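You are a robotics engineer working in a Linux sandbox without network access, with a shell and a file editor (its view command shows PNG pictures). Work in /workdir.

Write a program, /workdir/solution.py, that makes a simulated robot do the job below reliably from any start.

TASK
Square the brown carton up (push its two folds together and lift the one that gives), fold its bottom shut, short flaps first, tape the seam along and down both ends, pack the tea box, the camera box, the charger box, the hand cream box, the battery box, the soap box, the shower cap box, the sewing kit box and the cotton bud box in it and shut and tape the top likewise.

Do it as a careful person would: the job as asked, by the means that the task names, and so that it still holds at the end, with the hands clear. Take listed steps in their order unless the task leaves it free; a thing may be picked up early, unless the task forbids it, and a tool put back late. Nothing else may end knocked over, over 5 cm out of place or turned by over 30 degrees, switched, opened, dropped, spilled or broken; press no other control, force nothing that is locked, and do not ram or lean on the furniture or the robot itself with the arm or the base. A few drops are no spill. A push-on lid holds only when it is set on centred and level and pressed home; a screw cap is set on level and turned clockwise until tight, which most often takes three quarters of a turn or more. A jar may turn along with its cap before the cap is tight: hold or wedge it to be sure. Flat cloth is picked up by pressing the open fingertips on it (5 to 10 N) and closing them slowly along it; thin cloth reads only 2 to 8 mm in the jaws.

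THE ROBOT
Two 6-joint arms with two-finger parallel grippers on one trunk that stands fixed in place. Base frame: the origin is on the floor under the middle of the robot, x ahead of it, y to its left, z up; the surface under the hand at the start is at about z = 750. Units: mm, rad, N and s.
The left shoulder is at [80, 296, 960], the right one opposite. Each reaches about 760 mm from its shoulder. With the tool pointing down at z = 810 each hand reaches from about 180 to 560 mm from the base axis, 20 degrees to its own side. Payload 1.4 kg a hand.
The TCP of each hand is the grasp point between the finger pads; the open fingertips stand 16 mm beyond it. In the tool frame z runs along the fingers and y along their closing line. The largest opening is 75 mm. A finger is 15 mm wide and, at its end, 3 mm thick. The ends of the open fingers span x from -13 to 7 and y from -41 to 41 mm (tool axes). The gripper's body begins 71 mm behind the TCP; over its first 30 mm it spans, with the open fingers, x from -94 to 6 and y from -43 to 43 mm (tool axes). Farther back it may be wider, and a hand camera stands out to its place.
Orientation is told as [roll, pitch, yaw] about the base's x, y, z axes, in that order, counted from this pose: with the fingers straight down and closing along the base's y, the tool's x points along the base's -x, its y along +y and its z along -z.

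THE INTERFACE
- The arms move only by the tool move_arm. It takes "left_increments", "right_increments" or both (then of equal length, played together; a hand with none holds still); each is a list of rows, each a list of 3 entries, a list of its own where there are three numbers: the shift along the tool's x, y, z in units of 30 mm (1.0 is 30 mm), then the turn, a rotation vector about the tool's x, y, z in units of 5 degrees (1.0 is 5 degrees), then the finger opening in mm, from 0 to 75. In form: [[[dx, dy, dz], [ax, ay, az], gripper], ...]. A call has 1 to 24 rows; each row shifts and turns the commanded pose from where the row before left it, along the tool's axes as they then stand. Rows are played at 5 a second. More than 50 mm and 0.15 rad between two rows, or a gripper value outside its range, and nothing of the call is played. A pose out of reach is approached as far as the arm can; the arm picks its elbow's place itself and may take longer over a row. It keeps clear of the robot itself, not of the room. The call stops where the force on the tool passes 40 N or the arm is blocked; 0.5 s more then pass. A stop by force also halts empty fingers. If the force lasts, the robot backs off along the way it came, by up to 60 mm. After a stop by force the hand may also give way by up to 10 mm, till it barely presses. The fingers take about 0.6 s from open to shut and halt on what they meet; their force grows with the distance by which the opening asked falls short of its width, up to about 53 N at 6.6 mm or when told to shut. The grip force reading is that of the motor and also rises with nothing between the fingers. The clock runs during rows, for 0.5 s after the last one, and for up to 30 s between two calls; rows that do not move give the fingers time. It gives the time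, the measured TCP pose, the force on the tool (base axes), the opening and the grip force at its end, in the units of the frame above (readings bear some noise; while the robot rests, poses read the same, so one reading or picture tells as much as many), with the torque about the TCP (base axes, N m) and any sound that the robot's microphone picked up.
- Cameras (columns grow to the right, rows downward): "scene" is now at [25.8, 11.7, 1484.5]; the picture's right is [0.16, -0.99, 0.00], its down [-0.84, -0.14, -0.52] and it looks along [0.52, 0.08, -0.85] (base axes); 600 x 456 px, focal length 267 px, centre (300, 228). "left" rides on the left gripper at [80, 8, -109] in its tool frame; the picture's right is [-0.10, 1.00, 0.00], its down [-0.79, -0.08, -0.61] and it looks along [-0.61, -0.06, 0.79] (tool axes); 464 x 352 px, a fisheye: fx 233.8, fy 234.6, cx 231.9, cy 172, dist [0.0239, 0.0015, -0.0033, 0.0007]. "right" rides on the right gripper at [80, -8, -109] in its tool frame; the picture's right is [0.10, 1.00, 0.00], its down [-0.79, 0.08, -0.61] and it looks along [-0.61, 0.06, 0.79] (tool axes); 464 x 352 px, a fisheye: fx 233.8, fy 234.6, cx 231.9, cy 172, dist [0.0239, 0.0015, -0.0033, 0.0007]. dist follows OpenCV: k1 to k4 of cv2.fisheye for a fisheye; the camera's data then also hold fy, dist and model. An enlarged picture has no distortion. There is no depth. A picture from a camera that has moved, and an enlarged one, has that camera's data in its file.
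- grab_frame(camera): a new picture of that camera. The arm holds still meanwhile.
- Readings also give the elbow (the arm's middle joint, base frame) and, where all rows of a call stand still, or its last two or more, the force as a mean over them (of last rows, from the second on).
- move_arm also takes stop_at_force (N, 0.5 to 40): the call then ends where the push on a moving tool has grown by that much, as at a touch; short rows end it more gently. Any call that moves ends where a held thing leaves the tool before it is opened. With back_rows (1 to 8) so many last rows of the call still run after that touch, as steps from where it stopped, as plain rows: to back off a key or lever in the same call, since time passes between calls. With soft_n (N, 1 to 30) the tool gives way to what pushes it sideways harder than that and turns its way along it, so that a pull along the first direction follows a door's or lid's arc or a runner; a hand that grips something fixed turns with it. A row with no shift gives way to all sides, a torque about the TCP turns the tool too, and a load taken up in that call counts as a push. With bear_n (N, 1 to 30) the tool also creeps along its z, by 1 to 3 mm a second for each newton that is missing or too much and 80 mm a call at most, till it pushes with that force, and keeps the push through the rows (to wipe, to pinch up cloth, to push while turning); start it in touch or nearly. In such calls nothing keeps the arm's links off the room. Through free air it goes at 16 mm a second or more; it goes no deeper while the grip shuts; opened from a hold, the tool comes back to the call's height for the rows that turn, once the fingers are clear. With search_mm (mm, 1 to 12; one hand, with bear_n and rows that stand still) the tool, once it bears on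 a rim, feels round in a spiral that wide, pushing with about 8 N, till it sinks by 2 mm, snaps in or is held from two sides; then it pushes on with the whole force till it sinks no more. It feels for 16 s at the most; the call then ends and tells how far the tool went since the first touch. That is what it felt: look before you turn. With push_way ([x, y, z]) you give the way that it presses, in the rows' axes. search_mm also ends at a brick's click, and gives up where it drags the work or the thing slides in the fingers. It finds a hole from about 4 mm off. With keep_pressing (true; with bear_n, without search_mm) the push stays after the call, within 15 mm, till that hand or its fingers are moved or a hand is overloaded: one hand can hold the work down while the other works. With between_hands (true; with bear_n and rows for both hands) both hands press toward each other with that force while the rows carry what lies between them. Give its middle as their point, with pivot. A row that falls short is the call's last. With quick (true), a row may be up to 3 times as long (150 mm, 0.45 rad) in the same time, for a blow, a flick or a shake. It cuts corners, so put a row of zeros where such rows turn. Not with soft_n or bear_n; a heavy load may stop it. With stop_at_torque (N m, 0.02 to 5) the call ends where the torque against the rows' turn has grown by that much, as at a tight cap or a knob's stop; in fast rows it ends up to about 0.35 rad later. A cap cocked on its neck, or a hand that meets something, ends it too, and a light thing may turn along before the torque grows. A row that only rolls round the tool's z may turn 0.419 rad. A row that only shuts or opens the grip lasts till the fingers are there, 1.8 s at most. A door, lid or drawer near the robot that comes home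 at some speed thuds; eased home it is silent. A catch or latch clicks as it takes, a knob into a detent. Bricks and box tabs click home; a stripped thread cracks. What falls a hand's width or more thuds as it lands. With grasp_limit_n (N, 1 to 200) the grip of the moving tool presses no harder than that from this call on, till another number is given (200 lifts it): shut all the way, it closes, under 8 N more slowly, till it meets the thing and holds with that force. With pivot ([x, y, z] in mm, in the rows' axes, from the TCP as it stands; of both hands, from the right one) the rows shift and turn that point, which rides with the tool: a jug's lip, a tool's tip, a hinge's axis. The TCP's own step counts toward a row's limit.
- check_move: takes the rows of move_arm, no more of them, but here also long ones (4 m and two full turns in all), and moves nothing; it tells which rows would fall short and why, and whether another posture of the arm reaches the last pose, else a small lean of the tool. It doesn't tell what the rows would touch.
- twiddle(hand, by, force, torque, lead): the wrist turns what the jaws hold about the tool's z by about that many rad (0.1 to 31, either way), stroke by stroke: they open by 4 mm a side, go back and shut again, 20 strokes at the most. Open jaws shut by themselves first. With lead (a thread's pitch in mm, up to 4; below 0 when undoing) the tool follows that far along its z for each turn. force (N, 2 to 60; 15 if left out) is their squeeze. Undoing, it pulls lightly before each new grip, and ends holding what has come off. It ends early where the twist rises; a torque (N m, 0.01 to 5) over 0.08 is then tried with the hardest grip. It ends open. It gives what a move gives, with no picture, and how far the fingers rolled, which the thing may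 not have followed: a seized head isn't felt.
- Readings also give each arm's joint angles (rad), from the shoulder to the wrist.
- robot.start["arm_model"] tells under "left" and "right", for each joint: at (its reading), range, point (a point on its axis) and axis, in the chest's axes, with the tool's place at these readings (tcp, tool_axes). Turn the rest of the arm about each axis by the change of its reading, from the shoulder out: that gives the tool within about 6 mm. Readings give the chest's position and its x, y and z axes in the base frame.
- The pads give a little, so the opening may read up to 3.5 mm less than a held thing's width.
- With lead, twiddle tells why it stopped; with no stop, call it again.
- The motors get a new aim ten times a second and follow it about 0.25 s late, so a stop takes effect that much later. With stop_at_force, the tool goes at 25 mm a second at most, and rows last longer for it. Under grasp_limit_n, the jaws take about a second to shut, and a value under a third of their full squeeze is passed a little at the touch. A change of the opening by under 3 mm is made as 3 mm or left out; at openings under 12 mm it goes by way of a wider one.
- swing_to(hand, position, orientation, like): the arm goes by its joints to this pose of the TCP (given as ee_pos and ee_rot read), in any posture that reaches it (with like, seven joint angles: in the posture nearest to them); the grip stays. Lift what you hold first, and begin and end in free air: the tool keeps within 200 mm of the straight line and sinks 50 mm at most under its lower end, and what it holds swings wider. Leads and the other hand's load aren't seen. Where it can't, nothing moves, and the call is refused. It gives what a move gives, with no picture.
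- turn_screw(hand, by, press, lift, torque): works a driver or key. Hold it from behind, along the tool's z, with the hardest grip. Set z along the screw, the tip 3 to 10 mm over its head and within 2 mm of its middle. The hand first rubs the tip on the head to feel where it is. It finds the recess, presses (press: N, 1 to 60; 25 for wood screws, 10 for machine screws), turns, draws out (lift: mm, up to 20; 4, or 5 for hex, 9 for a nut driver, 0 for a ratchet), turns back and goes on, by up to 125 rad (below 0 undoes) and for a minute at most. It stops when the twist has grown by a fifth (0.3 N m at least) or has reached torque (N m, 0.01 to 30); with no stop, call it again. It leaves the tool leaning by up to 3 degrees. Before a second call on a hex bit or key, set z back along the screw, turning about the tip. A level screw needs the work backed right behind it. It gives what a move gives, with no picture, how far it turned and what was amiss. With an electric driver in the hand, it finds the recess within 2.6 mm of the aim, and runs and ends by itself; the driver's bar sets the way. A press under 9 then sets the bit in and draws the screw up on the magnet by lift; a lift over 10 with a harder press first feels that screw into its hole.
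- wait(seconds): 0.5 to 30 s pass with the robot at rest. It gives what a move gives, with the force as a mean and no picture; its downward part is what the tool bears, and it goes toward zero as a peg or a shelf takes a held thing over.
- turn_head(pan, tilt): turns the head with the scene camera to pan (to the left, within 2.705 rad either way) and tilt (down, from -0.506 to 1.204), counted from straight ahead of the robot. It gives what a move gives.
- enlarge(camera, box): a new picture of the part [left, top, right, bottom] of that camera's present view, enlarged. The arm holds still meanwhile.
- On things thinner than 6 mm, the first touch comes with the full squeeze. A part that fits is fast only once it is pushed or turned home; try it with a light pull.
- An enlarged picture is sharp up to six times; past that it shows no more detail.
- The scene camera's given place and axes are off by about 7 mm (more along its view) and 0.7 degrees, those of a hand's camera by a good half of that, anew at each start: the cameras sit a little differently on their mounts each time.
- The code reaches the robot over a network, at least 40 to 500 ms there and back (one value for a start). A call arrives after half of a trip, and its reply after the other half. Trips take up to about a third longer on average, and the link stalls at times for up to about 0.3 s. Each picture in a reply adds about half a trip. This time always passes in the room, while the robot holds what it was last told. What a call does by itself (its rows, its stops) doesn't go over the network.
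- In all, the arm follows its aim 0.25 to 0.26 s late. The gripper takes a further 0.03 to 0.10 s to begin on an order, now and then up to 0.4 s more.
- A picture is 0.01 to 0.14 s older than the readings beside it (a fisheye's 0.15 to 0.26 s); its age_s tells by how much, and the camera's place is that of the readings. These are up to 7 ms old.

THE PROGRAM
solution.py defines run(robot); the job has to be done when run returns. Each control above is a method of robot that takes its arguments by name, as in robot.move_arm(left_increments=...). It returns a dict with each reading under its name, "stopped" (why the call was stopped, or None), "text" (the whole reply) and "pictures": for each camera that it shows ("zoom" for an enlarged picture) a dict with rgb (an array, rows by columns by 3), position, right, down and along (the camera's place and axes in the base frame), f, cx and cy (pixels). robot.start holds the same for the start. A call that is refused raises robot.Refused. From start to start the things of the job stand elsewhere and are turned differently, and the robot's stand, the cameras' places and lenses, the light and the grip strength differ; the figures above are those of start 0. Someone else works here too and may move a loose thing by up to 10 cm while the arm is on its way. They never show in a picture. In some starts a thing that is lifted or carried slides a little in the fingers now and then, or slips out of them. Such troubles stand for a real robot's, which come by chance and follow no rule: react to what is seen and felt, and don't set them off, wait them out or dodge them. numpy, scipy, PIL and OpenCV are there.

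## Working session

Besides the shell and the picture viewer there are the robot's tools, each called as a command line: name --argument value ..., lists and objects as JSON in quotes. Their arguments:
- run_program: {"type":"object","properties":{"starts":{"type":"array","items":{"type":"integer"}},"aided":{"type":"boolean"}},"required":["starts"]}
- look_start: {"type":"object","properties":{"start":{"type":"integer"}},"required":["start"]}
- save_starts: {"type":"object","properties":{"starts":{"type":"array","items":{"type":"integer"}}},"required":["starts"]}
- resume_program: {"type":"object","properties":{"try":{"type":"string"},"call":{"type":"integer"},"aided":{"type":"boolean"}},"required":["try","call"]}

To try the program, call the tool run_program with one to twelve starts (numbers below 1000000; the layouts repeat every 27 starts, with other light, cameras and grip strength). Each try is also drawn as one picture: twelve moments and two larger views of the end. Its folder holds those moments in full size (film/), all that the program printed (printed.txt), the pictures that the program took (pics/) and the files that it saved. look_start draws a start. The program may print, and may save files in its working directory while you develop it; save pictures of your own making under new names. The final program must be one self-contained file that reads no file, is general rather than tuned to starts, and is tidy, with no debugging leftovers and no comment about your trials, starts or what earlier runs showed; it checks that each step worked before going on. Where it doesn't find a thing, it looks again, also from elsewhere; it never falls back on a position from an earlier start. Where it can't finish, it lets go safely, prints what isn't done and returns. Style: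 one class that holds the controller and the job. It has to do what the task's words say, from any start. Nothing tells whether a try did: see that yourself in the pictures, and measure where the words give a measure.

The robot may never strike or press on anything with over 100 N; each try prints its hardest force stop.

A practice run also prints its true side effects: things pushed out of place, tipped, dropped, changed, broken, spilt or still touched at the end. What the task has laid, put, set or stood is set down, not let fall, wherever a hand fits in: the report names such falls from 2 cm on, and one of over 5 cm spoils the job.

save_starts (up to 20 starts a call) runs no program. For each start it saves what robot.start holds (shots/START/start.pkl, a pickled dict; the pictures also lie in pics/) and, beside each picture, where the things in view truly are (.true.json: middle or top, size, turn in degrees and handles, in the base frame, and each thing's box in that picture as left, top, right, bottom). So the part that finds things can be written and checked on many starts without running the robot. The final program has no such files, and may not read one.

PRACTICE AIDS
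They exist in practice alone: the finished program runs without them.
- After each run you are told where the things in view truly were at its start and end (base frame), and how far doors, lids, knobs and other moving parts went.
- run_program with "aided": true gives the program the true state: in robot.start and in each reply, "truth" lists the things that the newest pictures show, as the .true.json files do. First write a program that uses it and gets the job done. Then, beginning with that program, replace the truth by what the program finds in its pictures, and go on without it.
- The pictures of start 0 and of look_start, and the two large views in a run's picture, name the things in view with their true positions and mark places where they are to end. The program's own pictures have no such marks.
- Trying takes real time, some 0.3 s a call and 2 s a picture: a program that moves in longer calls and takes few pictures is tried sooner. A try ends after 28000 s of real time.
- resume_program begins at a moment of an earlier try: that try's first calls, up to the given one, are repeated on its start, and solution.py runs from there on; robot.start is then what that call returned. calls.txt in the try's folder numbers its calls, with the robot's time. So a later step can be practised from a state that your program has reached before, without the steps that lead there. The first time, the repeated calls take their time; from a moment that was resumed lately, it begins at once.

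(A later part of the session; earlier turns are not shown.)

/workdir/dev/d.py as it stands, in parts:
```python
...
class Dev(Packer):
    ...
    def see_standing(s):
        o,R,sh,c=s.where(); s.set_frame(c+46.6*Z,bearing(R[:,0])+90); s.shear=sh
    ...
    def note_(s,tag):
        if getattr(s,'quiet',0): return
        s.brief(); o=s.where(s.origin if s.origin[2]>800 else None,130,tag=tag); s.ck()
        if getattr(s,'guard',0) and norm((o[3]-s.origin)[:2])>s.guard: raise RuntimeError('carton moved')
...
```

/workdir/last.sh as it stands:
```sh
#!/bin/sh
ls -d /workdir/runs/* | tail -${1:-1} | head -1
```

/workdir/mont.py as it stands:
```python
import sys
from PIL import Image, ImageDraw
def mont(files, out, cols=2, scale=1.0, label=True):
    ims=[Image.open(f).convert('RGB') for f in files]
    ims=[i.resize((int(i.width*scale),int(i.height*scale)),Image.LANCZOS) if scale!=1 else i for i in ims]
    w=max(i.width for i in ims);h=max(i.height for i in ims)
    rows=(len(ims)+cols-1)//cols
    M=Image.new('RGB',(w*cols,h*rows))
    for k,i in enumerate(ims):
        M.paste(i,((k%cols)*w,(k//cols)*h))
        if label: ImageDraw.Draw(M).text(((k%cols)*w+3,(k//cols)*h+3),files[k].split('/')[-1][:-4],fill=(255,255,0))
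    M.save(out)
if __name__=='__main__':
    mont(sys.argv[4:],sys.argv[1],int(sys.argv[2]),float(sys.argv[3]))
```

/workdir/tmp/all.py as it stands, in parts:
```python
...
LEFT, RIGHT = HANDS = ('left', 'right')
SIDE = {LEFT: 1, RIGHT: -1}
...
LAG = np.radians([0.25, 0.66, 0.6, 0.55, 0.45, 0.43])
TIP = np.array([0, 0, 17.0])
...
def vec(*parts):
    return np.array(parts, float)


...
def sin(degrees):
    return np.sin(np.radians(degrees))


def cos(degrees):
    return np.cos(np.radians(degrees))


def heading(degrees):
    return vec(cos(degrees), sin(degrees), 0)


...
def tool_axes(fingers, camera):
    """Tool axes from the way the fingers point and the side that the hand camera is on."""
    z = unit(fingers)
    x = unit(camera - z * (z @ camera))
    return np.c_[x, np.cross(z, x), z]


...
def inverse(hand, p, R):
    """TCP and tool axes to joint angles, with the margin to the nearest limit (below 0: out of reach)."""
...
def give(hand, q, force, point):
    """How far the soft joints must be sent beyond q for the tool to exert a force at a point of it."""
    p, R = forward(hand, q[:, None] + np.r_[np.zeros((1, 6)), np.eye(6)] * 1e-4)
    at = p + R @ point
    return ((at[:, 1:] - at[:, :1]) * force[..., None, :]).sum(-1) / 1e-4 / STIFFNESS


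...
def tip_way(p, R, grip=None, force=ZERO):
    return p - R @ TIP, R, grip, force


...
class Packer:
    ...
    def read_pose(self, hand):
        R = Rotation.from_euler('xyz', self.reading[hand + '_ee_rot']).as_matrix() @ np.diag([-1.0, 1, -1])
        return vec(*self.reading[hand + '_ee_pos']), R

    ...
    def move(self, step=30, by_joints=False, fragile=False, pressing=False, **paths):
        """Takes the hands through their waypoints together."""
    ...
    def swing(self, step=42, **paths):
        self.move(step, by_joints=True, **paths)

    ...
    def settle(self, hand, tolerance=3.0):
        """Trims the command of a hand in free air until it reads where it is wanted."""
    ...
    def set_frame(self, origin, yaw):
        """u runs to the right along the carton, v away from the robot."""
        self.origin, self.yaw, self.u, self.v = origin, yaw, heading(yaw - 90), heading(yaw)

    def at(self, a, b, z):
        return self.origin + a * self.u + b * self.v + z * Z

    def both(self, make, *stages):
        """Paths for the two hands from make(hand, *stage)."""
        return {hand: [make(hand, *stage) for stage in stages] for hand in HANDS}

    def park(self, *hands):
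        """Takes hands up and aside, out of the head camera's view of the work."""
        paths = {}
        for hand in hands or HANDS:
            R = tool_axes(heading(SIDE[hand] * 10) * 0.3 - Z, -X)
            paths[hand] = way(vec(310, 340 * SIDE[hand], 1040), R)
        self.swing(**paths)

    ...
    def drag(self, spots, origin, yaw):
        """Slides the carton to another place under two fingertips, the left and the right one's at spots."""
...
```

```bash
cd /workdir && cat src/d_job.py
```

```text
    # ---------------------------------------------------------------- the carton's frame

    def set_frame(self, origin, yaw):
        """u runs to the right along the carton, v away from the robot."""
        self.origin, self.yaw, self.u, self.v = origin, yaw, heading(yaw - 90), heading(yaw)

    def at(self, a, b, z):
        return self.origin + a * self.u + b * self.v + z * Z

    def both(self, make, *stages):
        """Paths for the two hands from make(hand, *stage)."""
        return {hand: [make(hand, *stage) for stage in stages] for hand in HANDS}

    def park(self, *hands):
        """Takes hands up and aside, out of the head camera's view of the work."""
        paths = {}
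        for hand in hands or HANDS:
            R = tool_axes(heading(SIDE[hand] * 10) * 0.3 - Z, -X)
            paths[hand] = way(vec(310, 340 * SIDE[hand], 1040), R)
        self.swing(**paths)

    # ---------------------------------------------------------------- the tape gun

    def shift_gun(self, grip, yaw, to_grip, to_yaw):
        """Lifts the lying gun by its handle and lays it down elsewhere."""
        R, to_R = (tool_axes(-Z, -heading(angle)) for angle in (yaw, to_yaw))
        self.swing(right=loose_way(RIGHT, grip + 90 * Z, R, 60))
        self.move(right=way(grip + 50 * Z, R))
        self.settle(RIGHT)
        self.move(15, right=[way(grip), way(grip=0)])
        self.load[RIGHT] = (5.0, vec(-54, 15, 0))
        self.move(15, right=[way(grip + 25 * Z), way(to_grip + 25 * Z, to_R), way(to_grip)])
        self.load[RIGHT] = (0.0, ZERO)
        self.move(right=[way(), way(grip=60), way(to_grip + 50 * Z), loose_way(RIGHT, to_grip + 110 * Z, to_R)])

    # ---------------------------------------------------------------- squaring

    def drag(self, spots, origin, yaw):
        """Slides the carton to another place under two fingertips, the left and the right one's at spots."""
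        paths = {}
        for hand, (a, b, z) in zip(HANDS, spots):
            track = [self.origin + share * (origin - self.origin) + z * Z
                     + turn(Z, self.yaw + share * (yaw - self.yaw)) @ vec(b, -a, 0) for share in (0, 0.33, 0.67, 1)]
            p, q = track[0], track[-1]
            R = within_reach(hand, [p + 60 * Z, q + 60 * Z], tool_axes(-Z, arm_base(hand) - p), (3, 1, 2), 0.12)
            pull = 3 * unit(q - p) - 6 * Z
            paths[hand] = [tip_way(p + 60 * Z, R, 0), tip_way(p + 10 * Z, R), tip_way(p, R, 0, -6 * Z),
                           *[tip_way(point, R, 0, pull) for point in track], tip_way(q, R, 0, -4 * Z),
                           tip_way(q, R), tip_way(q + 60 * Z, R)]
        self.swing(**{hand: path[0] for hand, path in paths.items()})
        self.move(**{hand: path[1] for hand, path in paths.items()})
        self.move(12, pressing=True, **{hand: path[2:] for hand, path in paths.items()})

    def at_fold(self, hand, a, z, force, lean):
        """The edge of the upper fingertip at a fold of the flat carton."""
        inward, grip = self.u * SIDE[hand], 0 if hand == LEFT else 10
        R = tool_axes(inward * sin(lean) - Z * cos(lean) + 0.35 * self.v, -self.v)
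        edge = TIP - Y * SIDE[hand] * (3 + grip / 2)
        return way(self.at(a, -10, z + (6 + grip) * sin(lean)) - R @ edge, R, grip, force)

    def square_up(self, left_lean=40, right_lean=37):
        """Pushes the folds together, lifts the right one and takes it well past upright."""
        u = self.u

        def left(a, z, force=ZERO, more=0):
            return self.at_fold(LEFT, a, z, force, left_lean + more)

        def right(a, z, force=ZERO, more=0):
            return self.at_fold(RIGHT, a, z, force, right_lean + more)

        def arc(angle, push):
            return right(120 + 170 * cos(angle), 170 * sin(angle) - 6, -push * (u * cos(angle) + Z * sin(angle)),
                         -angle / 10)

        self.swing(left=left(-140, 90), right=right(310, 90))
        self.move(left=left(-138, 25), right=right(308, 25))
        self.move(8, pressing=True, left=left(-132, 0, -8 * Z), right=right(304, 0, -2 * Z))
        self.move(8, pressing=True, right=right(278, 0, -5 * u - 2 * Z))
        self.show()
        self.origin = self.origin - 12 * u
        self.move(10, pressing=True, left=left(-120, 0, 11 * u - 8 * Z), right=right(290, 0, -14 * u - 2 * Z))
        self.show()
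        stages = ((14, 17), (30, 14), (55, 8), (80, 6), (98, 6))
        self.move(10, pressing=True, right=[arc(*stage) for stage in stages],
                  left=[left(-120, 0, max(push * cos(angle) - 3, 0) * u - 8 * Z, angle / 10) for angle, push in stages])
        self.move(left=[left(-140, 70, more=10), left(-280, 170)])
        self.move(10, right=[arc(115, 7), arc(135, 7), arc(120, 3), arc(105, 3), arc(90, 3), right(210, 215, more=-9)])

    # ---------------------------------------------------------------- turning the carton

    def on_short_flap(self, hand, edge, yaw, tilt, pitch, grip=None, back=0, lift=0, shear=90):
        """A pinch on the near short flap of the carton tilted up about its far edge on the table."""
        ahead, u = heading(yaw), heading(yaw - 90)
        along, across = ahead * cos(tilt) - Z * sin(tilt), ahead * sin(tilt) + Z * cos(tilt)
        flap = u * cos(shear) + across * sin(shear)
        fingers = along * cos(pitch) - flap * sin(pitch)
        p = edge + (3 + lift) * Z - SIDE[hand] * 121 * u + 92 * flap - (251 if pitch > 0 else 240) * along - back * fingers
        return way(p, tool_axes(fingers, -flap), grip)

    def stand_up(self, to_centre, to_yaw):
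        """Takes the lying carton by its near short flaps and stands it on its far end."""
        start, yaw, shear = self.at(0, 135, 0), self.yaw, self.shear
        end = to_centre - 86 * heading(to_yaw)
        half, half_yaw = 0.65 * start + 0.35 * end, to_yaw / 4
        pinch = self.on_short_flap
        self.swing(left=pinch(LEFT, start + 120 * Z, yaw, 0, 40, 75, 60, 0, shear))
        self.move(left=[pinch(LEFT, start, yaw, 0, 20, 75, 55, 0, shear), pinch(LEFT, start, yaw, 0, 15, 75, 0, 0, shear),
                        way(grip=0)])
        self.note_('pinched')
        self.move(15, left=[pinch(LEFT, start, yaw, 10, 15, 0, 0, 0, 85), pinch(LEFT, (start + half) / 2, yaw, 30, 15),
                            pinch(LEFT, half, half_yaw, 50, 15)])
        self.note_('50')
        self.swing(right=pinch(RIGHT, half, half_yaw, 50, -35, 75, 60))
        self.move(right=[pinch(RIGHT, half, half_yaw, 50, -35), way(grip=0)])
        self.note_('right')
        self.move(left=[way(grip=24), pinch(LEFT, half, half_yaw, 50, -35), way(grip=0)])
        self.note_('regrasped')
        self.move(15, **self.both(pinch, (0.6 * half + 0.4 * end, to_yaw / 3, 66, -35, 0, 0, 8),
                                  (end + 15 * Y, to_yaw / 2, 84, -35, 0, 0, 8), (end, to_yaw, 93, -35, 0, 0, 8),
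                                  (end, to_yaw, 90, -35, 0, 0, -3)))
        self.relax()
        self.set_frame(to_centre + 182.6 * Z, to_yaw)

    def bent(self, hand, end, *folds):
        """The path that folds the upright short flap at one end, pinched by a hand, inward by these angles."""
        p, R = self.want[hand][:2]
        hinge = np.r_[p[:2], self.origin[2]]
        turns = [turn(self.v, fold * SIDE[end]) for fold in folds]
        return [way(hinge + Q @ (p - hinge), Q @ R) for Q in turns]

    # ---------------------------------------------------------------- folding

    def crease(self, end):
        self.move(15, right=self.bent(RIGHT, end, 15, 30, 52, 25))
        self.move(right=[way(grip=40), self.withdrawn(RIGHT, 75)])

    def crease_left(self):
        R = tool_axes(self.v * sin(35) - Z * cos(35), -self.v)
        p = self.at(-121, 6, 68)
        self.swing(right=loose_way(RIGHT, p + 65 * Z - 30 * self.v, R, 60))
        self.move(right=[way(p, R), way(grip=0)])
        self.crease(LEFT)

    def fingertip(self, hand, a, b, z, lean, grip=None, force=ZERO):
        """A fingertip over the carton, the hand leaning out over its own end."""
        inward = self.u * SIDE[hand]
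        if hand == LEFT:
            return tip_way(self.at(a, b, z), tool_axes(inward * sin(lean) - Z * cos(lean), -Z), grip, force)
        R = tool_axes(inward * sin(lean) - Z * cos(lean) + 0.45 * self.v, -self.v)
        return tip_way(self.at(a, b, z), within_reach(hand, self.at(a, b, z), R), grip, force)

    def bar(self, a, z, lean=36):
        """The right hand with the slope of its fingers about level, to press the short flaps down."""
        R = turn(self.u, 6) @ tool_axes(-self.u * sin(lean) - Z * cos(lean), -self.u)
        return tip_way(self.at(a, -24, z), within_reach(RIGHT, self.at(a, -24, z), R, (1, 3, 2), 0.04), 0)

    def fold_short_flaps(self):
        self.swing(right=self.bar(10, 125, 45))
        for stage in ((10, 90, 45), (-10, 50, 42), (-35, 0), (-38, -35)):
            self.move(15, right=self.bar(*stage))
            self.note_('right')
        self.move(right=[self.bar(-35, 40), self.bar(-35, 115), self.bar(-120, 115)])
        for stage in ((-115, 85, 34), (-90, 55, 30), (-56, 25, 27), (-52, -8)):
            self.move(15, right=self.bar(*stage))
            self.note_('left')

    def on_long_flap(self, side, fold, grip=None, back=0):
        """The left hand at the left end of the back (side 1) or front (-1) long flap."""
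        flap, pitch = Z * cos(fold) - side * self.v * sin(fold), 6
        fingers = self.u * cos(pitch) - flap * sin(pitch)
        return way(self.at(-102, 84 * side, 4) + 60 * flap - back * fingers, tool_axes(fingers, -flap), grip)

    def fold_long_flaps(self):
        pinch, tip = self.on_long_flap, self.fingertip
        leave = [self.bar(-45, 70), self.bar(0, 130)]
        self.see_standing()
        self.swing(left=pinch(1, 0, 60, 80))
        self.move(left=[pinch(1, 0), way(grip=0)])
        self.move(12, left=[pinch(1, fold) for fold in (15, 30, 43)])
        self.note_('back 43')
        self.move(right=leave)
        self.move(12, left=[pinch(1, 60), pinch(1, 74)])
        self.note_('back 76')
        self.swing(right=tip(RIGHT, 85, 14, 120, 25, 0))
        self.move(15, right=[tip(RIGHT, 70, 14, 60, 25), tip(RIGHT, 70, 14, 26, 25)])
        self.move(15, left=pinch(1, 78), right=tip(RIGHT, 70, 14, 18, 25, 0, -3 * Z))
        self.note_('R on')
        self.move(left=[way(grip=12), pinch(1, 78, back=70)])
        self.note_('released')
        self.move(12, right=tip(RIGHT, 70, 14, 7, 25, 0, -8 * Z))
        self.note_('back flat')
        self.move(left=[pinch(-1, 0, 60, 80), pinch(-1, 0), way(grip=0)])
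        self.move(12, left=[pinch(-1, fold) for fold in (15, 30, 45, 60, 76)])
        self.note_('front')
        self.move(left=[way(grip=14), pinch(-1, 50, 50), pinch(-1, 50, back=75)])
        self.swing(left=self.straddle(-25, 120, a=-130))
        self.move(left=self.straddle(-30, 75))
        self.move(12, left=[self.straddle(-57 + 60 * sin(fold), 4 + 60 * cos(fold), (self.v * cos(fold) - Z * sin(fold)) * push)
                            for fold, push in ((15, 0), (35, 0), (55, 1), (72, 2))] + [self.straddle(0, 7, -12 * Z)])
        self.move(right=[tip(RIGHT, 70, 14, 7, 25), tip(RIGHT, 75, 10, 50, 25), tip(RIGHT, 160, -40, 130, 25)])

    def straddle(self, b, z, force=ZERO, a=-75):
        """The left hand's open fingertips, one for each long flap."""
        R = tool_axes(self.u * sin(35) - Z * cos(35), -self.u)
        return tip_way(self.at(a, b, z), within_reach(LEFT, self.at(a, b, z), R, (2, 1, 2), 0.04), 52, force)

    # ---------------------------------------------------------------- taping

    def take_gun(self, grip, yaw):
        """Picks the lying gun up with the hand camera toward its nose."""
        R = tool_axes(-Z, heading(yaw))
        self.swing(right=loose_way(RIGHT, grip + 110 * Z, R, 60))
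        self.move(right=way(grip + 50 * Z, R))
        self.settle(RIGHT)
        self.move(15, right=[way(grip), way(grip=0)])
        self.load[RIGHT], self.contact[RIGHT] = (5.0, vec(54, -15, 0)), ROLLER
        self.move(15, right=[way(grip + 50 * Z), loose_way(RIGHT, grip + 200 * Z, R)])

    def roller(self, a, z, lean, push=(0, 0), skew=0):
        """The gun nose down with its roller over the seam; push is along u and z."""
        u = heading(self.yaw - 90 + skew)
        R = tool_axes(np.cross(Z, u), u * sin(lean) - Z * cos(lean))
        return way(self.at(a, 0, z) + self.aside - R @ ROLLER, R, 0, push[0] * self.u + push[1] * Z)

    def anchor(self, z, force=ZERO, back=0):
        """The left fingertips on the far left corner of the shut carton, out of the gun's way."""
        R = tool_axes(heading(-90) * sin(60) - Z * cos(60), -Z) @ turn(Z, -50)
        return tip_way(self.at(-78, 64, z) - back * R[:, 2], R, 0, force)

    def touch(self, normal, distance):
        """Corrects the roller's place by the face that it is pressed on."""
        p, R = self.pose(RIGHT)
        self.aside = self.aside + normal * ((p + R @ ROLLER - self.aside - self.origin) @ normal - distance)

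    def tape(self):
        roller = self.roller
        self.aside = ZERO
        self.swing(right=roller(240, 60, 12))
        self.move(right=roller(165, 20, 12))
        self.settle(RIGHT)
        self.see_roller()
        self.move(15, right=[roller(160, -66, 12)])
        self.move(8, right=[roller(134, -66, 12), roller(134, -66, 12, (-4.5, 0))])
        self.note_('on wall')
        self.tape2()

    def tape2(self):
        roller = self.roller
        self.touch(self.u, 134)
        self.move(8, right=[roller(134, -6, 12, (-4.5, 0.5)), roller(134, 14, 12), roller(130, 32, 12),
                            roller(112, 30, 12), roller(112, 19, 12), roller(112, 19, 12, (0, -7))])
        self.touch(Z, 19)
        self.note_('edge')
        self.troller()
        self.move(8, right=roller(30, 19, 12, (-0.5, -7)))
        self.note_('top')
        self.move(left=[self.straddle(0, 7), self.straddle(0, 50), self.straddle(30, 70, a=-200)])
        self.swing(left=self.anchor(50, back=40))
        self.move(left=self.anchor(25))
        self.move(12, left=[self.anchor(7), self.anchor(7, -17 * Z)])
        self.note_('anchored')
        self.move(8, right=[roller(-50, 19, 30, (-0.5, -7), 4), roller(-110, 19, 52, (-0.5, -7), 8)])
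        self.note_('far edge')
        self.troller()
        self.move(8, right=[roller(-118, 19, 52, skew=8), roller(-144, 18, 52, skew=8), roller(-144, -8, 52, skew=8),
                            roller(-134, -8, 52, skew=8), roller(-134, -8, 52, (4.5, 0), 8)])
        self.touch(-self.u, 134)
        self.note_('round')
        self.move(8, right=roller(-134, -66, 52, (4.5, -0.5), 8))
        self.note_('down')
        self.troller()
        self.move(8, right=[roller(-134, -66, 52, skew=8), roller(-155, -60, 52, skew=8)])
        self.move(left=[self.anchor(7), self.anchor(40, back=30)])
        self.park(LEFT)
        self.move(right=roller(-165, 70, 40, skew=8))

    def put_gun(self, grip, yaw):
        R = tool_axes(-Z, heading(yaw))
        self.swing(right=[self.roller(240, 80, 12), loose_way(RIGHT, grip + 200 * Z, R)])
        self.move(right=way(grip + 50 * Z, R))
        self.move(10, right=way(grip + 5 * Z))
        self.load[RIGHT], self.contact[RIGHT] = (0.0, ZERO), TIP
        self.move(10, right=[way(grip), way(), way(grip=60), way(grip + 50 * Z)])
        self.move(right=loose_way(RIGHT, grip + 130 * Z, R))

    def axle(self, hand, b, z, gap=0, squeeze=0):
        """A fingertip on an end wall."""
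        inward, back, slant = self.u * SIDE[hand], Z * cos(25) - self.v * sin(25), 24 if hand == LEFT else 30
        R = tool_axes(inward * cos(slant) - back * sin(slant), -SIDE[hand] * back)
        return tip_way(self.at(0, b, z) - (125 + gap) * inward, R, 0, squeeze * inward + min(squeeze, 0.5) * Z)
```

```bash
cd /workdir && cat dev/d.py dev/e1.py dry.py show.sh dev/mk.sh
```

```text
import pickle, glob, time, os
np.set_printoptions(precision=1,suppress=True,linewidth=200)
class Dev(Packer):
    def __init__(s,robot,resume=None,old=None):
        s.T={}; s.n=0; s.cam=None
        Packer.__init__(s,robot)
        s.note(robot.start)
        if resume:
            s.__dict__.update(pickle.load(open(glob.glob(f'/workdir/runs/{resume[0]:03d}_*{resume[2] if len(resume)>2 else ""}/ck_{resume[1]}.pkl')[0],'rb')))
        if old:
            cmd,grip,mem,s.n,s.T=pickle.load(open(glob.glob(f'/workdir/runs/{old[0]:03d}_*/ck_{old[1]}.pkl')[0],'rb')); s.cam=mem.get('cam')
            s.sent={h:tuple(cmd[h][:2]) for h in HANDS}; s.want={h:way(*cmd[h][:2],grip[h]) for h in HANDS}
    def note(s,r):
        for t in r.get('truth') or []: s.T[t['name']]=t
        if 'scene' in r.get('pictures',{}): s.cam={k:v for k,v in r['pictures']['scene'].items() if k!='rgb'}
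    def call(s,c,**a):
        r=Packer.call(s,c,**a); s.n+=1; s.note(r)
        if r.get('stopped'): print('STOP',s.n,r['stopped'][:110])
        for l in r['text'].split('\n'):
            if not l.startswith(('t:','left_','right_','chest','head pan','heard','left joints','right joints','stopped','stops so')) and c=='move_arm' and l.strip(): print('TEXT',s.n,l[:200])
        return r
    def ck(s,tag=''):
        pickle.dump({k:v for k,v in s.__dict__.items() if k not in('robot','reading')},open(f'ck_{s.n}.pkl','wb')); print('--ck',s.n,tag,'t',s.reading['t'])
    def brief(s):
        for h in HANDS:
            p,R=s.pose(h); c,C=s.want[h][:2]; d=p+R@s.contact[h]-s.origin; e=p+R@s.contact[h]-c-C@s.contact[h]; A=np.c_[s.u,s.v,Z]
            if abs(d@s.u)<260: print(f'{h[0]} tip={(d@A).round()} err={(e@A).round()} op={s.opening(h)}',end=' ')
        print()
    def show(s,*hs,tag=''):
        for h in hs or HANDS:
            p,R=s.pose(h); c,C=s.want[h][:2]
            print(f"{tag} {h[0]} p={p} err={p-c} {np.degrees(rotvec(R@C.T))} F={s.reading[h+'_wrist_force']} op={s.opening(h)}")
    def pic(s,c='scene'): return s.call('grab_frame',camera=c)['pictures'][c]
    def zo(s,P,w=130):
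        from vis import proj
        if s.cam is None: s.pic()
        u=np.clip(proj(s.cam,P),[w,w*.76],[600-w,456-w*.76]); s.T={k:v for k,v in s.T.items() if 'carton' not in k}
        s.call('enlarge',camera='scene',box=[int(b) for b in(u[0]-w,u[1]-w*.76,u[0]+w,u[1]+w*.76)]); s.ang()
    def ang(s):
        print('   ',{''.join(w[0] for w in n.replace('brown carton ','').replace('back','Back').split()):round(t['now']) for n,t in sorted(s.T.items()) if 'now' in t}, [s.T['brown carton'][k] for k in('centre','yaw','tilt')] if 'brown carton' in s.T else None,[x[7:] for x in s.sounds]); s.sounds=[]

    # ---- truth in place of vision
    def fresh(s,P=None,w=150):
        s.T={k:v for k,v in s.T.items() if 'carton' not in k}
        if P is None: s.pic()
        else:
            from vis import proj
            if s.cam is None: s.pic()
            u=np.clip(proj(s.cam,P),[w,w*.76],[600-w,456-w*.76]); s.call('enlarge',camera='scene',box=[int(b) for b in(u[0]-w,u[1]-w*.76,u[0]+w,u[1]+w*.76)])
    def tcarton(s):
        """front wall centre, axes (u, toward top flaps, inward), shear"""
        T={k.replace('brown carton','').strip():t for k,t in s.T.items() if 'carton' in k}
        def res(x):
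            R=Rotation.from_rotvec(x[3:6]).as_matrix(); t=vec(cos(x[6]*50),0,sin(x[6]*50)); A=vec(-120,0,2); B=vec(120,0,2); n=vec(t[2],0,-t[0])
            W={'front':ZERO,'right':B+85*t+1.8*n,'left':A+85*t-1.8*n,'back':(A+B)/2+170*t+vec(0,0,1.8+6*cos(x[6]*50)**8)}; out=[]; w=lambda p:x[:3]*100+R@p
            for k,e in T.items():
                p=k.split()
                if k=='': out.append(w(ZERO)-e['centre'])
                elif k=='inside': out.append(w(vec(0,-45,86))-e['top'])
                elif p[1]=='wall':
                    out+=[w(W[p[0]])-e['centre'],.7*(w({'right':B,'left':A+170*t,'back':B+170*t}[p[0]])-e['pivot'])]
                else: out.append(w(W[p[0]]+Y*(1 if p[1]=='top' else -1)*(46.6 if p[0] in('left','right') else 51))-e['pivot'])
                if 'axis' in e:
                    d={'wall':Y,'front':X,'back':X,'left':t,'right':t}['wall' if p[1]=='wall' else p[0]]; out.append(60*np.cross(R@d,e['axis']))
                if 'yaw' in e: out.append([60*sin(bearing(R[:,0])-e['yaw'])])
                if k.endswith('wall') and 'now' in e: out.append([3*(x[6]*50-(180-e['now'] if p[0]=='back' else e['now']))])
            return np.concatenate(out)
        best=min((least_squares(res,np.r_[4.5,-1,8.5,rotvec(turn(Z,-90)@turn(X,-a)),b]) for a,b in((0,.04),(0,1.5),(90,1.7),(180,1.8),(270,1.8))),key=lambda r:r.cost); x=best.x
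        return x[:3]*100,Rotation.from_rotvec(x[3:6]).as_matrix(),x[6]*50,len(T)
    def where(s,P=None,w=150,tag=''):
        s.fresh(P,w); o,R,sh,n=s.tcarton(); c=o+R@vec(85*cos(sh),0,86*sin(sh))
        print(f'  {tag} carton mid={c} yaw={bearing(R[:,0])+90:.0f} phi={np.degrees(np.arctan2(-R[2,1],R[2,2]))%360:.0f} roll={np.degrees(R[2,0]):.0f} shear={sh:.0f} n={n}',end=''); s.ang2(); return o,R,sh,c
    def ang2(s):
        print('',{''.join(w[0] for w in n.replace('brown carton ','').replace('back','Back').split()[:2]):round(t['now']) for n,t in sorted(s.T.items()) if 'now' in t and 'flap' in n and abs(t['now'])>3},[x[7:] for x in s.sounds]); s.sounds=[]
    def see_lying(s):
        o,R,sh,c=s.where(); up=R[2,2]>0
        if not up: o=o+R@vec(170*cos(sh),0,172*sin(sh))
        s.set_frame(vec(o[0],o[1],TABLE),bearing(R[:,0])+90); s.shear=sh if up else 180-sh
    def see_standing(s):
        o,R,sh,c=s.where(); s.set_frame(c+46.6*Z,bearing(R[:,0])+90); s.shear=sh
    def see_gun(s):
        s.T.pop('blue tape gun',0); s.pic(); t=s.T['blue tape gun']; print('  gun',t['centre'],t['yaw'],t['tilt'])
        return vec(*t['handles'][0][:2],TABLE+30)+48*heading(t['yaw']),t['yaw']
    def note_(s,tag):
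        if getattr(s,'quiet',0): return
        s.brief(); o=s.where(s.origin if s.origin[2]>800 else None,130,tag=tag); s.ck()
        if getattr(s,'guard',0) and norm((o[3]-s.origin)[:2])>s.guard: raise RuntimeError('carton moved')
    def troller(s):
        s.T.pop('blue tape gun',0); s.pic(); s.T.get('blue tape gun') or s.pic('right')
        if 'blue tape gun' not in s.T: return
        t=s.T['blue tape gun']; d=vec(*t['centre'])-t['handles'][0]
        p,R=s.pose(RIGHT); n=unit(R[:,2]-unit(d)*(unit(d)@R[:,2])); e=unit(d); f=np.cross(n,e)
        ang=np.degrees(np.arctan2(17.7,93.7)); a=e*cos(ang)+f*sin(ang); b=e*sin(ang)-f*cos(ang)
        r=vec(*t['centre'])+141*a-50*b; A=np.c_[s.u,s.v,Z]
        print('  roller true',(r-s.origin)@A,'read',(p+R@ROLLER-s.origin)@A); return r,p+R@ROLLER
    def see_roller(s):
        r,q=s.troller(); s.aside=s.aside+q-r; s.pic('left')
    def look_gun(s,grip,yaw):
        s.swing(right=loose_way(RIGHT,grip+170*Z+40*heading(yaw),tool_axes(-Z,heading(yaw)),60)); s.T.pop('blue tape gun',0); s.pic('right')
        t=s.T['blue tape gun']; print('  gun',t['centre'],t['yaw'],t['tilt'])
        return vec(*t['handles'][0][:2],TABLE+30)+48*heading(t['yaw']),t['yaw']
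def run(robot):
    s=Dev(robot,resume=(80,165)); self=s
    s.swing(**s.both(s.axle,(-25,40,70))); s.move(**s.both(s.axle,(-25,-80,25))); s.settle(LEFT); s.settle(RIGHT)
    s.move(8,**s.both(s.axle,(-25,-80,0),(-25,-80,0,8))); s.note_('squeezed')
    for z in(-65,-50,-35,-20):
        s.move(8,**s.both(s.axle,(-25,z,0,8))); s.note_(z)
"""kinematic dry run of the loader's files (no physics): finds unreachable poses"""
import sys,os,re,pickle,numpy as np
sys.path.insert(0,'/workdir/dev'); os.makedirs('/workdir/tmp/dry',exist_ok=True); os.chdir('/workdir/tmp/dry')
G={'__name__':'exp'}
os.system('cd /workdir; cat src/*.py > tmp/all.py')
for f in re.search(r'in "(.*)"\.split',open('/workdir/solution.py').read()).group(1).split(): exec(compile(open('/workdir/'+f).read(),f,'exec'),G)
class R:
    start=pickle.load(open(f'/workdir/shots/{sys.argv[1] if len(sys.argv)>1 else 1}/start.pkl','rb'))
    def __getattr__(s,n): return lambda **k: dict(s.start,stopped=None,text='',truth=[],pictures=dict(s.start['pictures'],zoom=s.start['pictures']['scene']))
D=G['Dev']; rp=D.read_pose; D.read_pose=lambda s,h: s.sent[h] if hasattr(s,'sent') else rp(s,h)
D.tcarton=lambda s:(0,0,90)
D.show=D.ang=D.ck=D.settle=D.where=D.note_=D.see_standing=D.see_roller=D.touch=D.troller=lambda *a,**k:None
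def sl(s):
    s.set_frame(G['vec'](495,-100,750),0); s.shear=72
D.look_gun=lambda s,*a:a; D.see_lying=sl; D.see_gun=lambda s:(G['vec'](400,-570,780),35)
pl=D.play
def play(s,rows,*a,**k):
    for h in rows:
        q=np.array([r[0] for r in rows[h]]); p,R=G['forward'](h,q); m=G['inverse'](h,p,R)[1]; c=p+R@[88,0,-118]
        if m.min()<.03: print('  tight',sys._getframe(2).f_code.co_name,sys._getframe(2).f_lineno,h,round(m.min(),2),p[m.argmin()],np.degrees(q[m.argmin()]).round())
        b=(c[:,0]<182)&(c[:,2]<900)
        if b.any(): print('  body',sys._getframe(2).f_code.co_name,sys._getframe(2).f_lineno,h,c[b][0])
    return pl(s,rows,*a,**k)
D.play=play
wr=G['within_reach']
def wr2(h,P,R,*a,**k):
    Q=wr(h,P,R,*a,**k); d=np.degrees(G['rotvec'](R.T@Q))
    if np.linalg.norm(d)>7: print('  lean',sys._getframe(1).f_code.co_name,sys._getframe(2).f_lineno,h,d.round())
    return Q
G['within_reach']=wr2
G['run'](R()); print('dry ok')
#!/bin/sh
# show.sh [skip] [cols] [scale]
cd /workdir; d=$(./last.sh); grep -v ^reach $d/log.txt | cut -c1-240; python3 mont.py tmp/a.png ${2:-4} ${3:-0.6} $(ls $d/pics/*.png | tail -n +$((${1:-0}+1)))
#!/bin/sh
# loader for development runs: the program is the given files, run in order
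cat > /workdir/solution.py <<EOT
import sys, traceback
sys.path.insert(0, '/workdir/dev')
_log = open('log.txt', 'w', buffering=1)
_G = {'__name__': 'exp'}
for _f in "$*".split():
    _src = open('/workdir/' + _f).read()
    open('src_' + _f.split('/')[-1], 'w').write(_src)
    exec(compile(_src, _f, 'exec'), _G)
def run(robot):
    out = sys.stdout
    sys.stdout = _log
    try:
        _G['run'](robot)
    except Exception:
        traceback.print_exc(file=_log); print(traceback.format_exc()[-600:], file=out)
    sys.stdout = out
EOT
```

```bash
cd /workdir && cat runs/081_start1/log.txt | cut -c1-220; tail -12 runs/081_start1/calls.txt | cut -c1-300; ls runs/081_start1; cat runs/081_start1/printed.txt | tail -20
```

```text
l tip=[-121.  -13.  -64.] err=[ 4. 12. 16.] op=0.0 r tip=[125. -24. -81.] err=[ 0.  1. -1.] op=0.0 
  squeezed carton mid=[416.1 -62.6 896.2] yaw=7 phi=90 roll=-5 shear=88 n=7 {'lb': 90, 'rb': 90} []
--ck 173  t 291.7
l tip=[-121.  -13.  -42.] err=[ 4. 12. 23.] op=0.0 r tip=[126. -24. -65.] err=[ 1.  1. -0.] op=0.0 
  -65 carton mid=[416.1 -61.2 895.3] yaw=7 phi=90 roll=-5 shear=88 n=7 {'lb': 90, 'rb': 90} []
--ck 175  t 292.9
l tip=[-120.  -14.  -27.] err=[ 5. 11. 23.] op=0.0 r tip=[126. -22. -49.] err=[1. 3. 1.] op=0.0 
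  -50 carton mid=[415.9 -60.3 894.4] yaw=7 phi=90 roll=-4 shear=88 n=7 {'lb': 90, 'rb': 90} []
--ck 177  t 294.1
l tip=[-121.  -14.  -12.] err=[ 4. 11. 23.] op=0.0 r tip=[126. -22. -34.] err=[1. 3. 1.] op=0.0 
  -35 carton mid=[415.8 -59.1 893.8] yaw=7 phi=90 roll=-4 shear=88 n=7 {'lb': 90, 'rb': 90} []
--ck 179  t 295.3
l tip=[-121.  -14.    4.] err=[ 4. 11. 24.] op=0.0 r tip=[126. -23. -19.] err=[1. 2. 1.] op=0.0 
  -20 carton mid=[416.3 -57.6 895.5] yaw=7 phi=90 roll=-5 shear=88 n=7 {'lb': 90, 'rb': 90} []
--ck 181  t 296.5
170 289.1 s move_arm
171 289.9 s move_arm
172 291.7 s move_arm
173 291.8 s enlarge
174 292.9 s move_arm
175 293.0 s enlarge
176 294.1 s move_arm
177 294.2 s enlarge
178 295.3 s move_arm
179 295.4 s enlarge
180 296.5 s move_arm
181 296.6 s enlarge
calls.txt
ck_173.pkl
ck_175.pkl
ck_177.pkl
ck_179.pkl
ck_181.pkl
film
film.png
log.txt
pics
printed.txt
solution.py
src_all.py
src_d.py
src_e1.py
```

```bash
cd /workdir && cat >> dev/d.py <<'EOF'
    def force(s,h):
        q=inverse(h,*s.read_pose(h))[0]; d=inverse(h,*s.sent[h])[0]-q
        J=np.stack([give(h,q[None],e[None],s.contact[h])[0] for e in np.eye(3)],1)
        F=np.linalg.lstsq(J/LAG[:,None],d/LAG,rcond=None)[0]; A=np.c_[s.u,s.v,Z]
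        print('   ',h[0],'defl',np.degrees(d),'F',F@A,'read',vec(*s.reading[h+'_wrist_force'])@A)
EOF
cat > dev/e1.py <<'EOF'
def run(robot):
    s=Dev(robot,resume=(80,165)); self=s
    def axle(hand,b,z,gap=0,squeeze=0):
        inward, back, slant = self.u * SIDE[hand], Z * cos(25) - self.v * sin(25), 14 if hand == LEFT else 22
        R = tool_axes(inward * cos(slant) - back * sin(slant), -back)
        return tip_way(self.at(0, b, z) - (125 + gap) * inward, R, 0, squeeze * inward)
    s.swing(**s.both(axle,(-25,60,70))); s.move(**s.both(axle,(-25,-70,25))); s.settle(LEFT); s.settle(RIGHT)
    for f in (4,8,16):
        s.move(8,**s.both(axle,(-25,-70,0,f))); s.force(LEFT); s.force(RIGHT); s.note_('squeezed')
    for z in(-50,-20):
        s.move(8,**s.both(axle,(-25,z,0,16))); s.force(LEFT); s.force(RIGHT); s.note_(z)
EOF
python3 dry.py
```

```text
Traceback (most recent call last):
  File "/workdir/dry.py", line 31, in <module>
    G['run'](R()); print('dry ok')
    ~~~~~~~~^^^^^
  File "dev/e1.py", line 7, in run
    s.swing(**s.both(axle,(-25,60,70))); s.move(**s.both(axle,(-25,-70,25))); s.settle(LEFT); s.settle(RIGHT)
    ~~~~~~~^^^^^^^^^^^^^^^^^^^^^^^^^^^^
  File "tmp/all.py", line 212, in swing
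    self.move(step, by_joints=True, **paths)
    ~~~~~~~~~^^^^^^^^^^^^^^^^^^^^^^^^^^^^^^^
  File "tmp/all.py", line 201, in move
    p, R = forward(hand, self.leg(hand, a, b, 16, by_joints))
                         ~~~~~~~~^^^^^^^^^^^^^^^^^^^^^^^^^^^
  File "tmp/all.py", line 224, in leg
    raise RuntimeError(f'the {hand} hand cannot reach {np.round(b[0])}')
RuntimeError: the right hand cannot reach [ 410. -272.  998.]
```

```bash
cd /workdir && cat > tmp/s2.py <<'EOF'
exec(open('tmp/all.py').read())
np.set_printoptions(precision=0,suppress=True,linewidth=200)
for cx,cy,yaw in((419,-59,5),(400,0,0),(350,0,0),(450,0,0)):
  o=vec(cx,cy,932.6); u=heading(yaw-90); v=heading(yaw); print(cx,cy,yaw)
  for h in HANDS:
    for sl in(8,14,22,30):
      row=[]
      for pit in(-30,0,30,65,90,120):
        d=v*cos(pit)-Z*sin(pit); inw=u*SIDE[h]
        R=tool_axes(inw*cos(sl)+d*sin(sl),d)
        P=np.array([o-25*v+z*Z-125*inw for z in(-80,-20)])
        q,m=inverse(h,P-R@TIP,np.array([R,R])); row.append('%5.2f'%m.min())
      print(h,sl,*row)
EOF
python3 tmp/s2.py
```

```text
419 -59 5
left 8 -0.78 -0.57 -0.20  0.29  0.28  0.19
left 14 -0.90 -0.64 -0.13  0.45  0.36  0.22
left 22 -1.02 -0.72 -0.05  0.46  0.48  0.31
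left 30 -1.09 -0.76  0.05  0.49  0.61  0.42
right 8 -0.65 -0.40 -0.39 -1.00 -0.59 -0.54
right 14 -1.04 -0.34 -1.02 -0.57 -0.28 -0.42
right 22 -1.60 -0.54 -0.22 -0.14  0.00 -0.33
right 30 -1.44 -0.67  0.17  0.13  0.20 -0.29
400 0 0
left 8 -1.15 -0.58  0.10  0.10  0.10  0.11
left 14 -1.18 -0.68  0.23  0.22  0.21  0.20
left 22 -1.24 -0.80  0.17  0.39  0.35  0.24
left 30 -1.30 -0.92  0.13  0.51  0.50  0.18
right 8 -1.15 -0.58  0.10  0.10  0.10  0.11
right 14 -1.18 -0.68  0.23  0.22  0.21  0.20
right 22 -1.24 -0.80  0.17  0.39  0.35  0.24
right 30 -1.30 -0.92  0.13  0.51  0.50  0.18
350 0 0
left 8 -1.40 -0.87  0.10  0.10  0.10  0.11
left 14 -1.42 -1.00 -0.02  0.23  0.21  0.20
left 22 -1.47 -1.17 -0.12  0.32  0.36  0.32
left 30 -1.53 -1.31 -0.15  0.31  0.51  0.31
right 8 -1.40 -0.87  0.10  0.10  0.10  0.11
right 14 -1.42 -1.00 -0.02  0.23  0.21  0.20
right 22 -1.47 -1.17 -0.12  0.32  0.36  0.32
right 30 -1.53 -1.31 -0.15  0.31  0.51  0.31
450 0 0
left 8 -0.94 -0.35  0.10  0.10  0.10  0.11
left 14 -0.96 -0.43  0.23  0.22  0.21  0.13
left 22 -1.02 -0.53  0.36  0.38  0.35  0.08
left 30 -1.08 -0.62  0.33  0.55  0.50  0.02
right 8 -0.94 -0.35  0.10  0.10  0.10  0.11
right 14 -0.96 -0.43  0.23  0.22  0.21  0.13
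right 22 -1.02 -0.53  0.36  0.38  0.35  0.08
right 30 -1.08 -0.62  0.33  0.55  0.50  0.02
```

```bash
cd /workdir && cat runs/080_start1/src_e1.py; cat runs/080_start1/log.txt | cut -c1-200
```

```text
def run(robot):
    s=Dev(robot,resume=(79,148)); self=s
    s.park(LEFT); s.put_gun(vec(434,-575,780),31); s.park(RIGHT); s.see_gun(); s.see_standing(); s.ck()
    to=vec(420,-40,s.origin[2])
    s.drag([(-80,20,7),(80,20,7)],to,0); s.set_frame(to,0); s.park(); s.see_standing(); s.ck()
    s.swing(**s.both(s.axle,(-25,0,90))); s.move(**s.both(s.axle,(-25,-80,25))); s.settle(LEFT); s.settle(RIGHT)
    s.move(8,**s.both(s.axle,(-25,-80,0),(-25,-80,0,8))); s.note_('squeezed')
    for z in(-65,-50,-35,-20):
        s.move(8,**s.both(s.axle,(-25,z,0,8))); s.note_(z)
  gun [474.0, -539.0, 779.0] 30.0 0
   carton mid=[ 498.6 -109.8  886.2] yaw=39 phi=90 roll=0 shear=88 n=7 {'Bb': 90, 'fb': 90, 'lb': 90} []
--ck 159  t 268.9
   carton mid=[419.4 -59.4 886.1] yaw=5 phi=90 roll=0 shear=88 n=7 {'Bb': 90, 'fb': 90, 'lb': 90, 'rb': 90} []
--ck 165  t 281.3
Traceback (most recent call last):
  File "solution.py", line 13, in run
    _G['run'](robot)
    ~~~~~~~~~^^^^^^^
  File "dev/e1.py", line 6, in run
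  File "tmp/all.py", line 212, in swing
  File "tmp/all.py", line 201, in move
  File "tmp/all.py", line 224, in leg
RuntimeError: the right hand cannot reach [ 414. -290.  939.]
```

```bash
cd /workdir && cat > dev/e1.py <<'EOF'
def run(robot):
    s=Dev(robot,resume=(80,165)); self=s
    to=vec(400,10,s.origin[2])
    s.drag([(-80,0,7),(80,0,7)],to,-1); s.set_frame(to,0); s.park(); s.see_standing(); s.ck()
    def axle(hand,b,z,gap=0,squeeze=0):
        inward, d, slant = self.u * SIDE[hand], self.v * cos(55) - Z * sin(55), 15
        R = tool_axes(inward * cos(slant) + d * sin(slant), d)
        return tip_way(self.at(0, b, z) - (125 + gap) * inward, R, 0, squeeze * inward)
    s.swing(**s.both(axle,(-25,60,70))); s.move(**s.both(axle,(-25,-70,25))); s.settle(LEFT); s.settle(RIGHT)
    for f in (4,8,16):
        s.move(8,**s.both(axle,(-25,-70,0,f))); s.force(LEFT); s.force(RIGHT); s.note_('squeezed')
    for z in(-50,-20):
        s.move(8,**s.both(axle,(-25,z,0,16))); s.force(LEFT); s.force(RIGHT); s.note_(z)
EOF
python3 dry.py | tail
```

```text
  lean drag 4 left [ -0. -18.  -0.]
  lean drag 4 right [ -0. -18.  -0.]Traceback (most recent call last):
  File "/workdir/dry.py", line 31, in <module>
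    G['run'](R()); print('dry ok')
    ~~~~~~~~^^^^^
  File "dev/e1.py", line 9, in run
    s.swing(**s.both(axle,(-25,60,70))); s.move(**s.both(axle,(-25,-70,25))); s.settle(LEFT); s.settle(RIGHT)
    ~~~~~~~^^^^^^^^^^^^^^^^^^^^^^^^^^^^
  File "tmp/all.py", line 212, in swing
    self.move(step, by_joints=True, **paths)
    ~~~~~~~~~^^^^^^^^^^^^^^^^^^^^^^^^^^^^^^^
  File "tmp/all.py", line 201, in move
    p, R = forward(hand, self.leg(hand, a, b, 16, by_joints))
                         ~~~~~~~~^^^^^^^^^^^^^^^^^^^^^^^^^^^
  File "tmp/all.py", line 224, in leg
    raise RuntimeError(f'the {hand} hand cannot reach {np.round(b[0])}')
RuntimeError: the left hand cannot reach [372. 221. 996.]
```

```bash
cd /workdir && sed -i 's/s.swing(\*\*s.both(axle,(-25,60,70))); s.move/s.swing(**{h:loose_way(h,*axle(h,-10,-10,70)[:3]) for h in HANDS}); s.move/; s/cos(55) - Z \* sin(55)/cos(70) - Z * sin(70)/' dev/e1.py && python3 dry.py | tail
```

```text
    r defl [0. 0. 0. 0. 0. 0.] F [0. 0. 0.] read [-0.  -0.3 -0.2]
    l defl [0. 0. 0. 0. 0. 0.] F [0. 0. 0.] read [-0.2  1.1  0.4]
    r defl [0. 0. 0. 0. 0. 0.] F [0. 0. 0.] read [-0.  -0.3 -0.2]
    l defl [0. 0. 0. 0. 0. 0.] F [0. 0. 0.] read [-0.2  1.1  0.4]
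    r defl [0. 0. 0. 0. 0. 0.] F [0. 0. 0.] read [-0.  -0.3 -0.2]
    l defl [0. 0. 0. 0. 0. 0.] F [0. 0. 0.] read [-0.2  1.1  0.4]
    r defl [0. 0. 0. 0. 0. 0.] F [0. 0. 0.] read [-0.  -0.3 -0.2]
    l defl [0. 0. 0. 0. 0. 0.] F [0. 0. 0.] read [-0.2  1.1  0.4]
    r defl [0. 0. 0. 0. 0. 0.] F [0. 0. 0.] read [-0.  -0.3 -0.2]
dry ok
```

resume_program --try "080_start1" --call 165 --aided true

```text
start 1: the program ran to its end; ended at 309 s after 22 calls; force stops 0; side effects: post carton right is still touched; post carton left is still touched; picture: runs/082_start1/film.png
truly, at the start (base frame, mm): brown carton middle [470.0, -60.0, 752.0], turned -90.0 degrees; tea box middle [409.0, 318.0, 773.0], turned -147.0 degrees; brown carton inside top [425.0, -60.0, 838.0], turned -90.0 degrees; camera box middle [517.0, 304.0, 772.0], turned 94.0 degrees; charger box middle [616.0, 211.0, 767.0], turned -134.0 degrees; hand cream box middle [540.0, 130.0, 768.0], turned -87.0 degrees; battery box middle [711.0, -104.0, 764.0], turned -3.0 degrees; soap box middle [449.0, 214.0, 762.0], turned 11.0 degrees; shower cap box middle [713.0, 95.0, 762.0], turned -14.0 degrees; sewing kit box middle [340.0, 221.0, 760.0], turned 140.0 degrees; cotton bud box middle [660.0, -239.0, 761.0], turned 65.0 degrees; blue tape gun middle [488.0, -461.0, 779.0], turned 2.0 degrees; brown carton back bottom flap middle [376.0, -230.0, 762.0], turned to 0.0 degrees (shut 90.0, open 0.0); brown carton left bottom flap middle [380.0, -25.0, 759.0], turned to 0.0 degrees (shut 90.0, open 0.0); brown carton left wall middle [470.0, -25.0, 759.0], turned to 2.0 degrees (shut 90.0, open 0.0); brown carton front bottom flap middle [376.0, -60.0, 752.0], turned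 to 0.0 degrees (shut 90.0, open 0.0)
truly, at the end (base frame, mm): brown carton middle [317.0, 10.0, 938.0], turned -92.0 degrees; tea box middle [409.0, 318.0, 773.0], turned -147.0 degrees; brown carton inside top [406.0, 5.0, 977.0], turned -92.0 degrees; camera box middle [517.0, 304.0, 772.0], turned 94.0 degrees; charger box middle [616.0, 211.0, 767.0], turned -134.0 degrees; hand cream box middle [542.0, 161.0, 768.0], turned -91.0 degrees; battery box middle [711.0, -104.0, 764.0], turned -3.0 degrees; soap box middle [449.0, 214.0, 762.0], turned 11.0 degrees; shower cap box middle [713.0, 95.0, 762.0], turned -14.0 degrees; sewing kit box middle [340.0, 221.0, 760.0], turned 140.0 degrees; cotton bud box middle [660.0, -239.0, 761.0], turned 65.0 degrees; brown carton right wall middle [399.0, -117.0, 926.0], turned to 88.1 degrees (shut 90.0, open 0.0); brown carton left wall middle [408.0, 126.0, 938.0], turned to 88.1 degrees (shut 90.0, open 0.0); brown carton right top flap middle [394.0, -112.0, 837.0], turned to -0.0 degrees (shut 90.0, open 0.0); brown carton left bottom flap middle [408.0, 81.0, 983.0], turned to 90.0 degrees (shut 90.0, open 0.0); brown carton left top flap middle [403.0, 131.0, 849.0], turned to 0.0 degrees (shut 90.0, open 0.0)
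truly, parts that move: brown carton back bottom flap turns from 90 (shut) to 0 (open) degrees: 0 at the start, 0 to 90.3 on the way, 90.3 at the end; brown carton left bottom flap turns from 90 (shut) to 0 (open) degrees: 0 at the start, 0 to 90 on the way, 90 at the end; brown carton left wall turns from 90 (shut) to 0 (open) degrees: 2 at the start, 2 to 88.1 on the way, 88.1 at the end; brown carton front bottom flap turns from 90 (shut) to 0 (open) degrees: 0 at the start, 0 to 90.2 on the way, 90.2 at the end; brown carton right wall turns from 90 (shut) to 0 (open) degrees: 88.1 at the start, 88.1 to 88.1 on the way, 88.1 at the end; brown carton right bottom flap turns from 90 (shut) to 0 (open) degrees: 90 at the start, 90 to 90 on the way, 90 at the end; brown carton right top flap turns from 90 (shut) to 0 (open) degrees: -0 at the start, -0 to -0 on the way, -0 at the end; brown carton left top flap turns from 90 (shut) to 0 (open) degrees: 0 at the start, 0 to 0 on the way, 0 at the end
```

```bash
cd /workdir && ./show.sh 1 3 0.6
```

```text
   carton mid=[402.6   7.8 886.2] yaw=0 phi=90 roll=-0 shear=88 n=7 {'lb': 90, 'rb': 90} []
--ck 170  t 291.8
    l defl [ 1.  -0.3 -0.4  1.1 -0.8 -0.8] F [ 4.2 -0.  -1.4] read [-5.8  2.3 -1.9]
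    r defl [ 1.  -0.6  0.1  0.5 -0.4 -0.5] F [-4.6  0.5 -1.8] read [ 4.8  3.8 -2. ]
l tip=[-123.  -24.  -65.] err=[2. 1. 5.] op=0.0 r tip=[122. -24. -61.] err=[-3.  1.  9.] op=0.0 
  squeezed carton mid=[405.1   8.  886.3] yaw=0 phi=90 roll=-0 shear=88 n=7 {'lb': 90} []
--ck 179  t 302.9
    l defl [ 1.9 -0.3 -0.3  0.9 -2.7 -0.8] F [ 8.   0.1 -1.4] read [-3.7 -0.5 -0.9]
    r defl [ 1.9 -0.6  0.3 -0.3 -2.4  0.2] F [-8.2  0.5 -1.4] read [ 4.5 -0.3 -0.8]
l tip=[-122.  -24.  -64.] err=[3. 1. 6.] op=0.0 r tip=[121. -24. -60.] err=[-4.  1. 10.] op=0.0 
  squeezed carton mid=[405.1   7.8 886.5] yaw=0 phi=90 roll=-0 shear=88 n=7 {'lb': 90} []
--ck 181  t 304.0
    l defl [ 3.5 -0.2 -0.5  1.6 -6.6 -1.7] F [15.1 -0.4 -1. ] read [-15.4   2.5  -2.8]
    r defl [ 3.5 -0.6  0.1 -0.5 -6.3  0.3] F [-15.2   0.1  -1. ] read [11.8  1.4 -3.1]
l tip=[-121.  -24.  -63.] err=[4. 1. 7.] op=0.0 r tip=[120. -25. -60.] err=[-5. -0. 10.] op=0.0 
  squeezed carton mid=[405.1   7.3 886.6] yaw=0 phi=90 roll=-0 shear=88 n=7 {'lb': 90} []
--ck 183  t 305.3
    l defl [ 3.4 -0.7 -0.2 -0.4 -6.6  0.3] F [15.1  0.4 -0.6] read [-12.   -0.4  -3.2]
    r defl [ 3.4 -1.1 -1.  -1.  -6.7  0. ] F [-15.1   0.6  -0.3] read [10.9 -0.8 -4.6]
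l tip=[-121.  -23.  -42.] err=[4. 2. 8.] op=0.0 r tip=[120. -30. -45.] err=[-5. -5.  5.] op=0.0 
  -50 carton mid=[403.4   5.9 903. ] yaw=-1 phi=92 roll=-2 shear=88 n=7 {'lb': 90} []
--ck 185  t 306.7
    l defl [ 3.3 -0.6 -0.3  1.1 -6.6 -0.4] F [13.6 -0.9 -0.4] read [-7.  -3.2 -1.1]
    r defl [ 3.4 -1.2 -1.3 -1.7 -6.8  0.8] F [-15.3   0.9  -0.1] read [10.7 -0.9 -5.2]
l tip=[-120.  -21.   -9.] err=[ 5.  4. 11.] op=0.0 r tip=[121. -33. -18.] err=[-4. -8.  2.] op=0.0 
  -20 carton mid=[402.6   4.6 932.4] yaw=-2 phi=93 roll=-3 shear=88 n=7 {'lb': 90} []
--ck 187  t 308.4
```

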